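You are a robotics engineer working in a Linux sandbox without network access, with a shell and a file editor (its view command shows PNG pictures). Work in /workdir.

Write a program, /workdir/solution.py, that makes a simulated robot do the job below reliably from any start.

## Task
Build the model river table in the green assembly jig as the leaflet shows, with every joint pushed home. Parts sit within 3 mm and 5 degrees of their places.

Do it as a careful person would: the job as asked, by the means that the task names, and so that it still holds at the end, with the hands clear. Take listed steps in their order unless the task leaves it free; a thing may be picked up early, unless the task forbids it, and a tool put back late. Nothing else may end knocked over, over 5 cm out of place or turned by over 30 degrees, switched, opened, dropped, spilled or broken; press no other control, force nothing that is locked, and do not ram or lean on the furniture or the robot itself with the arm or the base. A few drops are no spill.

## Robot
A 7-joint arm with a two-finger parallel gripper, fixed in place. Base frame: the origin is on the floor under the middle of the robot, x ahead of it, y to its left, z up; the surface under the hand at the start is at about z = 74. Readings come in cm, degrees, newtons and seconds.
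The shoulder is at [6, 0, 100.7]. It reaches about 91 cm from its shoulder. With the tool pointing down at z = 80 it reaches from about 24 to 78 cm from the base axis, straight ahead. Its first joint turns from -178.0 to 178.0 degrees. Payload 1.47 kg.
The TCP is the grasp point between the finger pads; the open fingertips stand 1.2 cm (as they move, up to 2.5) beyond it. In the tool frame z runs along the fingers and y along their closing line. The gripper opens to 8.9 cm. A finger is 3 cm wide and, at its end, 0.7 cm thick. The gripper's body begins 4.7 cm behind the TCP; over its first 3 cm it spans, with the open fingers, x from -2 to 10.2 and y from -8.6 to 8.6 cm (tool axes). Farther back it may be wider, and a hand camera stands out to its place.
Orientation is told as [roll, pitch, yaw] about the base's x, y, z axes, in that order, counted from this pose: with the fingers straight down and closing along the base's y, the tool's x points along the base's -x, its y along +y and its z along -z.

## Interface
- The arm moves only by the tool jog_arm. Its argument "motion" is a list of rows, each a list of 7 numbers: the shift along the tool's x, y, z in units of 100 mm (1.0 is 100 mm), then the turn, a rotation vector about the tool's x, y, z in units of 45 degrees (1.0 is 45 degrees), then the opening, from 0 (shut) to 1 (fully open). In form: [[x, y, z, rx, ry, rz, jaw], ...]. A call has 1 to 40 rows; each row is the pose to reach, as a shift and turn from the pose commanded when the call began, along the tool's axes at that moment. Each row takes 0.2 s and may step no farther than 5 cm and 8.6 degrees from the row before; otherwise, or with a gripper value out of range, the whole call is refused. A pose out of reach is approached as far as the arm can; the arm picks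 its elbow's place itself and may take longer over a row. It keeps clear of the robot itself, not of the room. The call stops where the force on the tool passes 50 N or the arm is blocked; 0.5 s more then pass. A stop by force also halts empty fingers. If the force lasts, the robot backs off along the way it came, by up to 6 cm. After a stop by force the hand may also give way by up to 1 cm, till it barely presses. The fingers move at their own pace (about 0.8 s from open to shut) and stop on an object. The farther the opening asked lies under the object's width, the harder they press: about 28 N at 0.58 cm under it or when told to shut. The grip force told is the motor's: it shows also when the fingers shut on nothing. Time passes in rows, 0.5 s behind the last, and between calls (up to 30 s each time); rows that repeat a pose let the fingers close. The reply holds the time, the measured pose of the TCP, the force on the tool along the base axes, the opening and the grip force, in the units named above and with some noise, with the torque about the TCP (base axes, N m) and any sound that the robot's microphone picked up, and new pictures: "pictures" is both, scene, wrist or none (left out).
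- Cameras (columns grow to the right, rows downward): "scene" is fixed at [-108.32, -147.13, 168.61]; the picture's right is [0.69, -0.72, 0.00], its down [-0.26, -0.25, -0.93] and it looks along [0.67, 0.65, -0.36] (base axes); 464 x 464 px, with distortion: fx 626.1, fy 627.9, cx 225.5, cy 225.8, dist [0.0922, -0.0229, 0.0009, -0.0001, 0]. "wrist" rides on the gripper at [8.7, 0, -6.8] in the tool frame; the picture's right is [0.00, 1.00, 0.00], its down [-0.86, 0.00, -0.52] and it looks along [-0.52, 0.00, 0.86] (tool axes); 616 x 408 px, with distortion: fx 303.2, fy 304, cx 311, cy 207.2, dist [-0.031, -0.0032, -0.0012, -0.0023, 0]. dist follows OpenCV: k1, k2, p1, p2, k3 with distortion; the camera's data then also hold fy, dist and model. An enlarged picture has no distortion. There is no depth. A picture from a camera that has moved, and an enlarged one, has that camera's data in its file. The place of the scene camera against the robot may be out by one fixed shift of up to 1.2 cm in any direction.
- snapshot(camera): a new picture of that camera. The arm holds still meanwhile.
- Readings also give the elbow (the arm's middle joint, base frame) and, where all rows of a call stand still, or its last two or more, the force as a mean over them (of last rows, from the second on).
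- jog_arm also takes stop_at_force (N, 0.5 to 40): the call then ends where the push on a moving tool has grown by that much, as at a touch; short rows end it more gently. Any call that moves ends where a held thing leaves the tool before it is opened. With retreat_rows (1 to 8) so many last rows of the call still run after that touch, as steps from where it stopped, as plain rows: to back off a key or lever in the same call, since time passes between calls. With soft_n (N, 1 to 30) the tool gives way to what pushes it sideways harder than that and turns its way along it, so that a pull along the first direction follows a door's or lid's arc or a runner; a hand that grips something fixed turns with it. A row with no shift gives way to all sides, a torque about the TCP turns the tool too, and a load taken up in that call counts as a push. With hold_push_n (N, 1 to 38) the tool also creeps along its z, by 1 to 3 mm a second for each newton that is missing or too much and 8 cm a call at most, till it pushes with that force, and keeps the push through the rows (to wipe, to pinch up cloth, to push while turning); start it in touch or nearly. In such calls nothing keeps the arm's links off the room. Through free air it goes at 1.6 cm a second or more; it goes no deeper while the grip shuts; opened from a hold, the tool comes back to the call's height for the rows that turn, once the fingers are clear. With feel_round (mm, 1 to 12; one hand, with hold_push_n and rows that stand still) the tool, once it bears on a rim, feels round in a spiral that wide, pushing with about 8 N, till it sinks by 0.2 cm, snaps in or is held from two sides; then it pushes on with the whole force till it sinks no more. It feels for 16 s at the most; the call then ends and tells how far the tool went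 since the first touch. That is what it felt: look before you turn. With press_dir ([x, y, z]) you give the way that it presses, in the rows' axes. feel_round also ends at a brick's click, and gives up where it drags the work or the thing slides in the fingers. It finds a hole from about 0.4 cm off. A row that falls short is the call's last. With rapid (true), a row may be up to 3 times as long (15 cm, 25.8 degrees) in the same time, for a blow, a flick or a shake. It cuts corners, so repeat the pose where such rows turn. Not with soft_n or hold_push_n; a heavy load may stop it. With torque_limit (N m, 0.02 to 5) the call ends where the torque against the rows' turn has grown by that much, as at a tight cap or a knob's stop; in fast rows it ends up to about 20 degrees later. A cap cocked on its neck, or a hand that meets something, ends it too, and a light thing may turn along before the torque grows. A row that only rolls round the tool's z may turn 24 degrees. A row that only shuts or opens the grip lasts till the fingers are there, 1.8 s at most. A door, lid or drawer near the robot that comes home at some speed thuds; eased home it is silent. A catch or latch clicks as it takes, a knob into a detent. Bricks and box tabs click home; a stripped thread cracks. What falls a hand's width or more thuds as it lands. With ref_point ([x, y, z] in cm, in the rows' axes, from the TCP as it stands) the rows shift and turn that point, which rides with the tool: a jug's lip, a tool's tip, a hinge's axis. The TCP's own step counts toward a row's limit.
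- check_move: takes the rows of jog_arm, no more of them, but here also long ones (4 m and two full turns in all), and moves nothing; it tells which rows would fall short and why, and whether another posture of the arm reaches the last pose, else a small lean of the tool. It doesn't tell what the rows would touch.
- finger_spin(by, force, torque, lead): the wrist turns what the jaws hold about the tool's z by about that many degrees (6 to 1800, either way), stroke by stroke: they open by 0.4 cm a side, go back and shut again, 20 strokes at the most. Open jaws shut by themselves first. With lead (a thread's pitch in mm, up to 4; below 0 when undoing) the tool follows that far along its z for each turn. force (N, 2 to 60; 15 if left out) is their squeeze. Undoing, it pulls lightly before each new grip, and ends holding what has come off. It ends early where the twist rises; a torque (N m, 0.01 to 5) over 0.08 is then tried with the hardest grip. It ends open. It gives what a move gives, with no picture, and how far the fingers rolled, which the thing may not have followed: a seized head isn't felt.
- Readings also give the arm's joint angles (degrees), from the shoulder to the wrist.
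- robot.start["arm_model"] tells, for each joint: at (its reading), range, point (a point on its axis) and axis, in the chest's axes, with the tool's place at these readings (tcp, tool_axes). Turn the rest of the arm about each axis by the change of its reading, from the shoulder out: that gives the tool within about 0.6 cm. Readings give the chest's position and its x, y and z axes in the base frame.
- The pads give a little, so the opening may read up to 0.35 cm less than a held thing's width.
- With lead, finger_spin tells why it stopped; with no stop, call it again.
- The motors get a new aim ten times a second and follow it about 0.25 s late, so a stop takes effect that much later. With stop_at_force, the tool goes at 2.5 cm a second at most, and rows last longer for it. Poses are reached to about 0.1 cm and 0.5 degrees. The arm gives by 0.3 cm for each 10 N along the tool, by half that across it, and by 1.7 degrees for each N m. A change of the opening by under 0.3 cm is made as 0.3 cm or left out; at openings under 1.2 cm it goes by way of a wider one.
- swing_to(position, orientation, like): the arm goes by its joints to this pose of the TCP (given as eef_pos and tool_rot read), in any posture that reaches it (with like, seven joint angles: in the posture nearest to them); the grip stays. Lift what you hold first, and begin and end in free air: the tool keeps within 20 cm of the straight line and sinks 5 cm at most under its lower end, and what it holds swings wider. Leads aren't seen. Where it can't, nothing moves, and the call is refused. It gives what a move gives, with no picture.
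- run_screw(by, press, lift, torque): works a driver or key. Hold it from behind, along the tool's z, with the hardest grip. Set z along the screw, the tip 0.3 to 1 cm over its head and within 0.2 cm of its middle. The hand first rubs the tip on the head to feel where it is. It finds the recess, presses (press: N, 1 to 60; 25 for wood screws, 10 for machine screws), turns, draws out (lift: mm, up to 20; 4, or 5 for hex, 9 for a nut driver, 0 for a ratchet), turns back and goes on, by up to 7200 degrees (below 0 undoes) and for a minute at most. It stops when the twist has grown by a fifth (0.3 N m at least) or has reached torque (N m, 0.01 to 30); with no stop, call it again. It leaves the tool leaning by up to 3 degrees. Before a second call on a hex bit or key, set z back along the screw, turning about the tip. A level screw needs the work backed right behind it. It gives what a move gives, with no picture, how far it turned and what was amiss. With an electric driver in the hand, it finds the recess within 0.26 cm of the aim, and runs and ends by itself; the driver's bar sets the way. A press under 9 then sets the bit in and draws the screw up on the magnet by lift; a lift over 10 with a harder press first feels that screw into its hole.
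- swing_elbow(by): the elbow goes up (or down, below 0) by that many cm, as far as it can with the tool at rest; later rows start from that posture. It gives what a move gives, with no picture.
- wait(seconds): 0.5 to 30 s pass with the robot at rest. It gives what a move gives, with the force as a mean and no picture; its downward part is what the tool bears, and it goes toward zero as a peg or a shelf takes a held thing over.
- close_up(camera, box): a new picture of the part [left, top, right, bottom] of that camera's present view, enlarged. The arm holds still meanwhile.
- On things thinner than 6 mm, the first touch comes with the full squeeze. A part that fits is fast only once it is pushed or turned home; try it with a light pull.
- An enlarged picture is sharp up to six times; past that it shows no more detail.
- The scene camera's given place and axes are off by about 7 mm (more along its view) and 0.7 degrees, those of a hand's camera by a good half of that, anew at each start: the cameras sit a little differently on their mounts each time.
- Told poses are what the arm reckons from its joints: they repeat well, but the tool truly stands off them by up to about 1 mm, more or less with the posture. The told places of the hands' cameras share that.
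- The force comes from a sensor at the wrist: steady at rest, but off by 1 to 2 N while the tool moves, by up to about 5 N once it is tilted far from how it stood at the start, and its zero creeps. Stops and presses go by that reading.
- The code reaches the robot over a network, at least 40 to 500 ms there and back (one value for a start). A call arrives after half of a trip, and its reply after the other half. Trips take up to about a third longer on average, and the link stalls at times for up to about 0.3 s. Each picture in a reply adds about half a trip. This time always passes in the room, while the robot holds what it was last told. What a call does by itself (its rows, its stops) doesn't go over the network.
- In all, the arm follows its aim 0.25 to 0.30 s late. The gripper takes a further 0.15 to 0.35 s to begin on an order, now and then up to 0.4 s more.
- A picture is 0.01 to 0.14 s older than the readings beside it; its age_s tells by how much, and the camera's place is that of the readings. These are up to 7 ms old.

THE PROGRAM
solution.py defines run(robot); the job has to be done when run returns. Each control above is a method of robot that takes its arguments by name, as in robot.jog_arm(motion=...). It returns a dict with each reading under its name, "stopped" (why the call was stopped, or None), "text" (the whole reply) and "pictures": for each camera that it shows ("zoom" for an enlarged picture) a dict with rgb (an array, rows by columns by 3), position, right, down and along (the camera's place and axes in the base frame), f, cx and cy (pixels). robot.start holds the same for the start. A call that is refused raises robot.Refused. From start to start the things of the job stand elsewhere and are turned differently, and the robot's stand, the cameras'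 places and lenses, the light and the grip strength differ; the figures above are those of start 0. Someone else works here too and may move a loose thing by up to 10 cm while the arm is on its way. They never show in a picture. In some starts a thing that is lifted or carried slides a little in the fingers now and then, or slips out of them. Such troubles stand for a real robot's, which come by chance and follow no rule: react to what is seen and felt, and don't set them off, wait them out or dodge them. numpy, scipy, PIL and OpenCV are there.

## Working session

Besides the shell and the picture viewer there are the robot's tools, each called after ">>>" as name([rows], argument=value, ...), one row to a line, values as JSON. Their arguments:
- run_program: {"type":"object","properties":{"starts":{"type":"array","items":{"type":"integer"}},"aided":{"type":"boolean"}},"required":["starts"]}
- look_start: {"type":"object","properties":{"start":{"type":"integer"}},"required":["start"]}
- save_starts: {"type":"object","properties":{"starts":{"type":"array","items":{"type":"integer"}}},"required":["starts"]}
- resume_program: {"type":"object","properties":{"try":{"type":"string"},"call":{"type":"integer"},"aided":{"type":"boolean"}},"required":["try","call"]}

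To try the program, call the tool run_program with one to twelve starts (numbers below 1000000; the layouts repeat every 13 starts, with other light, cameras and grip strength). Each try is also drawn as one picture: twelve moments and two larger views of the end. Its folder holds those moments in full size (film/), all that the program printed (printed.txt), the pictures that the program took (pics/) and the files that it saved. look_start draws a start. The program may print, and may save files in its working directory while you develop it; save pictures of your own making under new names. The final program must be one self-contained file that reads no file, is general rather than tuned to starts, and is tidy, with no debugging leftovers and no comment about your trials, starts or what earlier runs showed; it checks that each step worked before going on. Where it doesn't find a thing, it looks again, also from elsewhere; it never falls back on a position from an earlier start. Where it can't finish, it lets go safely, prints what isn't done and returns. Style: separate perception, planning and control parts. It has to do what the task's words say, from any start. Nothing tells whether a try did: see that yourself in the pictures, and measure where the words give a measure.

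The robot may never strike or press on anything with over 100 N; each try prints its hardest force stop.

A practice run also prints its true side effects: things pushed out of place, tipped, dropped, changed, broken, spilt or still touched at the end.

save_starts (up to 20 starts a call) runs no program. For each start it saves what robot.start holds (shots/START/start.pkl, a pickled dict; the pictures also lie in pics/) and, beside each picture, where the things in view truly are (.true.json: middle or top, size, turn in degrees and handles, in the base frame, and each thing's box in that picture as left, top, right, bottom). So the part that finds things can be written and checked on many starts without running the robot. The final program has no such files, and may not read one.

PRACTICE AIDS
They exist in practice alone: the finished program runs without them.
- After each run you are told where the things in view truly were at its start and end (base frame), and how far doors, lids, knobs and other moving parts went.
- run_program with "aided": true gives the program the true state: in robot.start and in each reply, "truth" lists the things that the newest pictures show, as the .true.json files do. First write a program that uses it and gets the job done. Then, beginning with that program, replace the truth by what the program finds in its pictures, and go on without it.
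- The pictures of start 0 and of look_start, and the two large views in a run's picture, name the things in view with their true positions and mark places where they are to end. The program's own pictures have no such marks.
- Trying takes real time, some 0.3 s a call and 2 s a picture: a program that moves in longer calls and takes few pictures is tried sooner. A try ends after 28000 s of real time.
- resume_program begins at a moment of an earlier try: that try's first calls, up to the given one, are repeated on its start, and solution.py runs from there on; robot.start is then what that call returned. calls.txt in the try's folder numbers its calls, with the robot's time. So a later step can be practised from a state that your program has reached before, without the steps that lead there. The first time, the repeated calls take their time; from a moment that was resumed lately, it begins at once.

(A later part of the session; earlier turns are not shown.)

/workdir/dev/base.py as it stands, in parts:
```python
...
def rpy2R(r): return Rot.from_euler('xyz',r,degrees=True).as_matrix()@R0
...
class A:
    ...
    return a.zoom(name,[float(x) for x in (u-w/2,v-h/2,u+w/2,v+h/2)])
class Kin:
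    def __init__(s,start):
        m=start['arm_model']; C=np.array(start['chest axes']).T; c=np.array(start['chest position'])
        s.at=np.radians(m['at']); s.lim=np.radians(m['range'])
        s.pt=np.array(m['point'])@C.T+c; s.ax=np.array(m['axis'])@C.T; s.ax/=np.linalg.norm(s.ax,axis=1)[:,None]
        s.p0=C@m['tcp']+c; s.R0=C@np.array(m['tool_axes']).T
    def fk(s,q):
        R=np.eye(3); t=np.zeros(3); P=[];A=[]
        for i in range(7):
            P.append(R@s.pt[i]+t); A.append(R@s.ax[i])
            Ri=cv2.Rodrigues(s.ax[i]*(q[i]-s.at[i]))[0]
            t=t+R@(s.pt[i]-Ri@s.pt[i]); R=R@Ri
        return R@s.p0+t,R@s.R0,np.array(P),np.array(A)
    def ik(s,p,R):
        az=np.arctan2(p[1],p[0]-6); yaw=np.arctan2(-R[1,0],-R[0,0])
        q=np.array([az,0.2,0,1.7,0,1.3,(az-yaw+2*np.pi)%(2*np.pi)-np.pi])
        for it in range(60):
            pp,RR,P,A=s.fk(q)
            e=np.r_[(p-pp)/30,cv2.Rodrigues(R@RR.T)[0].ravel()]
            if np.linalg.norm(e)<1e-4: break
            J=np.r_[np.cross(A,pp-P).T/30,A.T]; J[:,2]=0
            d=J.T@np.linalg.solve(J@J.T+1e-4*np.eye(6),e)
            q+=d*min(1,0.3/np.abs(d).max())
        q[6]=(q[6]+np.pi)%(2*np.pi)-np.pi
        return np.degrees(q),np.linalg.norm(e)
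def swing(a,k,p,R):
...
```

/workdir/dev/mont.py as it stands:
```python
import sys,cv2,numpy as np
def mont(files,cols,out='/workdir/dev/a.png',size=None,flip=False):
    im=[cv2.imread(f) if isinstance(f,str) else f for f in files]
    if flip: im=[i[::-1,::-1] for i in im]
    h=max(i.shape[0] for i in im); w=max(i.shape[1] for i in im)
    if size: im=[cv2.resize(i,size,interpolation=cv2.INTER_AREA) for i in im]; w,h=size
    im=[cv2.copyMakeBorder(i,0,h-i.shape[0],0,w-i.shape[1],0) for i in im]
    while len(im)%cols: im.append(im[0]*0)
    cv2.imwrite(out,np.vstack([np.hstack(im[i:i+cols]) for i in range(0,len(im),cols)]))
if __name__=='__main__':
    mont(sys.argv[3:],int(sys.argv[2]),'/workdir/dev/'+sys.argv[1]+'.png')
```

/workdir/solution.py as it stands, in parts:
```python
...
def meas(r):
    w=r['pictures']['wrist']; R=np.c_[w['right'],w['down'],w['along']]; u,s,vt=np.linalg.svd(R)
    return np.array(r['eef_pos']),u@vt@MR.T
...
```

```bash
cd /workdir; sed -i 's/^class Kin:/MR=Rot.from_euler("xyz",[-31.137,0,90],degrees=True).as_matrix()\ndef meas(r):\n    w=r["pictures"]["wrist"]; R=np.c_[w["right"],w["down"],w["along"]]; u,s,vt=np.linalg.svd(R)\n    return np.array(r["eef_pos"]),u@vt@MR.T\nclass Kin:/' dev/base.py; cat dev/base.py > solution.py; cat >> solution.py <<'E'
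def run(robot):
    a=A(robot); k=Kin(robot.start)
    R=rpy2R([0,0,180]); p=np.array([50,-6,90.]); swing(a,k,p,R)
    def rep(tag,r):
        pm,Rm=meas(r); print(tag,(pm-p).round(2),Rot.from_matrix(Rm@R.T).as_rotvec(degrees=True).round(3),r['joint angles'])
    for ax,st,n in ((0,.002,10),(1,.002,10),(2,.002,6),(5,.15/45,8),(3,.15/45,8)):
        for i in range(n):
            row=[0]*6+[1]; row[ax]=st
            rep(f'{ax} {i+1}',robot.jog_arm(motion=[row],pictures='wrist'))
        row=[0]*6+[1]; row[ax]=-st*n
        rep('back',robot.jog_arm(motion=[row],pictures='wrist'))
    for i in range(6):
        r=robot.swing_to(position=list(p+[0.02*i,0,0]),orientation=[0,0,180+.1*i],like=a.last['joint angles'])
        rep(f'sw{i}',robot.jog_arm(motion=[[0]*6+[1]],pictures='wrist'))
E
cd runs/008_start11; python3 ../../dev/mont.py a 3 g1_wrist.png g0.5_wrist.png g0.15_wrist.png g0_wrist.png held_wrist.png hover_wrist.png
```

```text
(no output)
```

>>> run_program(starts=[11])

```text
start 11: the program ran to its end; ended at 52 s after 60 calls; force stops 0; side effects: none; picture: runs/009_start11/film.png
truly, at the start (base frame, cm): table foot middle [36.2, -40.1, 75.3], turned 88.0 degrees; table leg middle [57.3, -19.8, 80.5], turned -90.0 degrees; tusk wedge middle [57.3, -30.1, 77.4], turned -90.0 degrees; top bearer middle [42.6, -23.8, 75.6], turned 124.0 degrees; walnut top half middle [48.3, 25.2, 74.8], turned 0.0 degrees; table foot middle [28.5, -23.2, 75.3], turned 173.0 degrees; table leg middle [57.3, -24.8, 80.5], turned -90.0 degrees; tusk wedge middle [57.3, -34.5, 77.4], turned -90.0 degrees; top bearer middle [49.4, -45.1, 75.6], turned -135.0 degrees; walnut top half middle [48.3, 43.2, 74.8], turned 0.0 degrees; foot rail middle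 [36.3, 3.0, 75.0], turned -67.0 degrees; slotted stretcher middle [27.1, 13.6, 75.1], turned 96.0 degrees; resin river middle [48.3, 34.7, 74.8], turned 0.0 degrees; slotted block middle [57.3, -27.3, 75.0], turned -90.0 degrees; leaflet middle [76.7, 3.2, 87.3], turned -90.0 degrees
truly, at the end (base frame, cm): table foot middle [36.2, -40.1, 75.3], turned 88.0 degrees; table leg middle [57.3, -19.8, 80.5], turned -90.0 degrees; tusk wedge middle [57.3, -30.1, 77.4], turned -90.0 degrees; top bearer middle [42.6, -23.8, 75.6], turned 124.0 degrees; walnut top half middle [48.3, 25.2, 74.8], turned 0.0 degrees; table foot middle [28.5, -23.2, 75.3], turned 173.0 degrees; table leg middle [57.3, -24.8, 80.5], turned -90.0 degrees; tusk wedge middle [57.3, -34.5, 77.4], turned -90.0 degrees; top bearer middle [49.4, -45.1, 75.6], turned -135.0 degrees; walnut top half middle [48.3, 43.2, 74.8], turned 0.0 degrees; foot rail middle [36.3, 3.0, 75.0], turned -67.0 degrees; slotted stretcher middle [27.1, 13.6, 75.1], turned 96.0 degrees; resin river middle [48.3, 34.7, 74.8], turned 0.0 degrees; slotted block middle [57.3, -27.3, 75.0], turned -90.0 degrees; leaflet middle [76.7, 3.2, 87.3], turned -90.0 degrees
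1 -0.12] [-0.269 -0.035 -0.012] [-13.8, 0.0, 6.1, 128.9, -0.3, 51.1, -7.4]
2 5 [ 0.   -0.01 -0.1 ] [-0.274 -0.055 -0.01 ] [-13.8, 0.0, 6.1, 128.9, -0.3, 51.1, -7.4]
2 6 [ 0.   -0.01 -0.1 ] [-0.274 -0.055 -0.01 ] [-13.8, 0.0, 6.1, 128.9, -0.3, 51.1, -7.4]
back [ 0.02 -0.01 -0.01] [-0.267 -0.086 -0.009] [-13.8, -0.1, 6.1, 128.8, -0.3, 51.2, -7.4]
5 1 [ 0.02 -0.01 -0.03] [-0.267 -0.072 -0.009] [-13.8, -0.1, 6.1, 128.8, -0.3, 51.2, -7.4]
5 2 [ 0.02 -0.01 -0.02] [-0.267 -0.073 -0.009] [-13.8, -0.1, 6.1, 128.8, -0.3, 51.2, -7.4]
5 3 [ 0.01 -0.01 -0.03] [-0.272 -0.059 -0.532] [-13.8, -0.1, 6.1, 128.8, -0.3, 51.2, -6.9]
5 4 [ 0.01 -0.01 -0.03] [-0.272 -0.055 -0.51 ] [-13.8, -0.1, 6.1, 128.8, -0.3, 51.2, -6.9]
5 5 [ 0.01 -0.01 -0.03] [-0.272 -0.057 -0.513] [-13.8, -0.1, 6.1, 128.8, -0.3, 51.2, -6.9]
5 6 [ 0.01 -0.01 -0.03] [-0.256 -0.07  -1.   ] [-13.8, -0.1, 6.1, 128.8, -0.3, 51.2, -6.4]
5 7 [ 0.01 -0.01 -0.03] [-0.259 -0.07  -1.011] [-13.8, -0.1, 6.1, 128.8, -0.3, 51.2, -6.4]
5 8 [ 0.01 -0.01 -0.03] [-0.259 -0.07  -1.011] [-13.8, -0.1, 6.1, 128.8, -0.3, 51.2, -6.4]
back [ 0.01 -0.01 -0.03] [-0.261 -0.045 -0.001] [-13.8, -0.1, 6.1, 128.8, -0.3, 51.2, -7.5]
3 1 [ 0.01 -0.01 -0.03] [-0.261 -0.045 -0.02 ] [-13.8, -0.1, 6.1, 128.8, -0.3, 51.2, -7.4]
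3 2 [ 0.02 -0.03 -0.03] [ 0.446 -0.019 -0.016] [-13.9, 0.0, 5.9, 128.6, 0.6, 51.4, -8.3]
3 3 [ 0.01 -0.02 -0.03] [ 0.435 -0.006 -0.001] [-13.9, 0.0, 5.9, 128.6, 0.6, 51.4, -8.3]
3 4 [ 0.01 -0.02 -0.03] [ 0.435 -0.011 -0.001] [-13.9, 0.0, 5.9, 128.6, 0.6, 51.4, -8.3]
3 5 [ 0.01 -0.02 -0.03] [ 0.435 -0.011 -0.001] [-13.9, 0.0, 5.9, 128.6, 0.6, 51.4, -8.3]
3 6 [ 0.01  0.04 -0.04] [0.797 0.039 0.015] [-13.9, 0.0, 5.9, 128.6, 1.0, 51.5, -8.7]
3 7 [ 0.01  0.04 -0.03] [0.758 0.016 0.039] [-13.9, 0.0, 5.9, 128.6, 1.0, 51.5, -8.6]
3 8 [ 0.02  0.01 -0.02] [1.439 0.059 0.087] [-14.1, 0.1, 5.7, 128.4, 1.8, 51.7, -9.5]
back [ 0.01  0.07 -0.03] [ 0.101 -0.027  0.051] [-13.8, -0.1, 6.0, 128.7, 0.2, 51.3, -7.8]
sw0 [ 0.01  0.01 -0.03] [ 0.132 -0.019  0.007] [-13.8, -0.1, 6.0, 128.7, 0.2, 51.3, -7.9]
sw1 [ 0.01  0.01 -0.03] [ 0.13  -0.027  0.004] [-13.8, -0.1, 6.0, 128.7, 0.2, 51.3, -7.9]
sw2 [ 0.01  0.01 -0.03] [ 0.129 -0.024  0.008] [-13.8, -0.1, 6.0, 128.7, 0.2, 51.3, -7.9]
sw3 [ 0.    0.01 -0.03] [ 0.12  -0.006  0.51 ] [-13.8, 0.0, 6.0, 128.7, 0.2, 51.3, -8.4]
sw4 [ 0.07 -0.05 -0.02] [ 0.108 -0.017  0.498] [-13.8, 0.1, 5.9, 128.5, 0.2, 51.4, -8.4]
sw5 [ 0.07 -0.05 -0.02] [ 0.108 -0.019  0.498] [-13.8, 0.1, 5.9, 128.5, 0.2, 51.4, -8.4]
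```

```bash
cd /workdir; head -30 $(ls -d runs/*/ | tail -1)printed.txt
```

```text
swing [50. -6. 90.] [  0.   0. 180.] [ -8.  -0.   0. 129.   0.  51.  -8.] 0.0 -> [50.0, -6.01, 90.0] [0.3, 0.0, -179.9] [-13.8, -0.1, 6.1, 128.8, -0.3, 51.3, -7.6] None 3.4
0 1 [ 0.01 -0.02  0.04] [-0.257 -0.06  -0.015] [-13.8, -0.1, 6.1, 128.8, -0.3, 51.2, -7.5]
0 2 [ 0.01 -0.02  0.04] [-0.257 -0.055 -0.015] [-13.8, -0.1, 6.1, 128.8, -0.3, 51.3, -7.5]
0 3 [0.06 0.06 0.  ] [-0.259 -0.051  0.004] [-13.8, 0.0, 6.2, 128.7, -0.3, 51.3, -7.4]
0 4 [ 0.05  0.02 -0.01] [-0.259 -0.052 -0.011] [-13.8, 0.0, 6.2, 128.7, -0.3, 51.3, -7.4]
0 5 [0.05 0.03 0.  ] [-0.259 -0.052 -0.011] [-13.8, 0.0, 6.2, 128.7, -0.3, 51.3, -7.4]
0 6 [0.05 0.03 0.  ] [-0.259 -0.052 -0.008] [-13.8, 0.0, 6.2, 128.7, -0.3, 51.3, -7.4]
0 7 [ 0.12 -0.04  0.02] [-0.276 -0.065 -0.013] [-13.8, 0.1, 6.1, 128.5, -0.3, 51.3, -7.4]
0 8 [ 0.11 -0.03  0.01] [-0.277 -0.059 -0.006] [-13.8, 0.1, 6.1, 128.5, -0.3, 51.3, -7.4]
0 9 [0.2  0.06 0.01] [-0.289 -0.07  -0.008] [-13.8, 0.2, 6.2, 128.4, -0.3, 51.3, -7.3]
0 10 [0.2  0.06 0.  ] [-0.287 -0.065 -0.003] [-13.8, 0.2, 6.2, 128.4, -0.3, 51.3, -7.3]
back [ 0.02  0.01 -0.02] [-0.263 -0.065 -0.016] [-13.8, -0.1, 6.1, 128.8, -0.3, 51.2, -7.4]
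1 1 [ 0.03  0.01 -0.01] [-0.263 -0.068 -0.016] [-13.8, -0.1, 6.2, 128.8, -0.3, 51.2, -7.4]
1 2 [ 0.03  0.01 -0.02] [-0.263 -0.068 -0.016] [-13.8, -0.1, 6.2, 128.8, -0.3, 51.2, -7.4]
1 3 [-0.06 -0.07 -0.01] [-0.259 -0.052 -0.008] [-13.8, -0.2, 6.1, 128.9, -0.3, 51.2, -7.5]
1 4 [-0.05 -0.06 -0.01] [-0.263 -0.052 -0.001] [-13.8, -0.2, 6.1, 128.9, -0.3, 51.2, -7.5]
1 5 [ 0.03 -0.13 -0.01] [-0.265 -0.06  -0.019] [-13.9, 0.0, 6.1, 128.7, -0.3, 51.2, -7.6]
1 6 [ 0.02 -0.12 -0.01] [-0.269 -0.068 -0.012] [-13.9, -0.1, 6.1, 128.7, -0.3, 51.2, -7.6]
1 7 [ 0.02 -0.12 -0.01] [-0.269 -0.068 -0.009] [-13.9, -0.1, 6.1, 128.7, -0.3, 51.2, -7.6]
1 8 [ 0.02 -0.12 -0.01] [-0.269 -0.068 -0.009] [-13.9, -0.1, 6.1, 128.7, -0.3, 51.2, -7.6]
1 9 [-0.02 -0.19 -0.02] [-0.265 -0.06  -0.011] [-13.9, -0.2, 6.0, 128.8, -0.3, 51.2, -7.7]
1 10 [-0.02 -0.19 -0.01] [-0.266 -0.06  -0.016] [-13.9, -0.2, 6.0, 128.8, -0.3, 51.2, -7.7]
back [ 0.04  0.03 -0.02] [-0.28  -0.047  0.013] [-13.8, -0.1, 6.1, 128.8, -0.3, 51.2, -7.4]
2 1 [ 0.03  0.01 -0.01] [-0.274 -0.055  0.002] [-13.8, -0.1, 6.1, 128.8, -0.3, 51.2, -7.4]
2 2 [ 0.03  0.01 -0.01] [-0.274 -0.055  0.002] [-13.8, -0.1, 6.1, 128.8, -0.3, 51.2, -7.4]
2 3 [ 0.03  0.01 -0.01] [-0.274 -0.054  0.002] [-13.8, -0.1, 6.1, 128.8, -0.3, 51.2, -7.4]
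2 4 [-0.01 -0.01 -0.12] [-0.269 -0.035 -0.012] [-13.8, 0.0, 6.1, 128.9, -0.3, 51.1, -7.4]
2 5 [ 0.   -0.01 -0.1 ] [-0.274 -0.055 -0.01 ] [-13.8, 0.0, 6.1, 128.9, -0.3, 51.1, -7.4]
2 6 [ 0.   -0.01 -0.1 ] [-0.274 -0.055 -0.01 ] [-13.8, 0.0, 6.1, 128.9, -0.3, 51.1, -7.4]
back [ 0.02 -0.01 -0.01] [-0.267 -0.086 -0.009] [-13.8, -0.1, 6.1, 128.8, -0.3, 51.2, -7.4]
```

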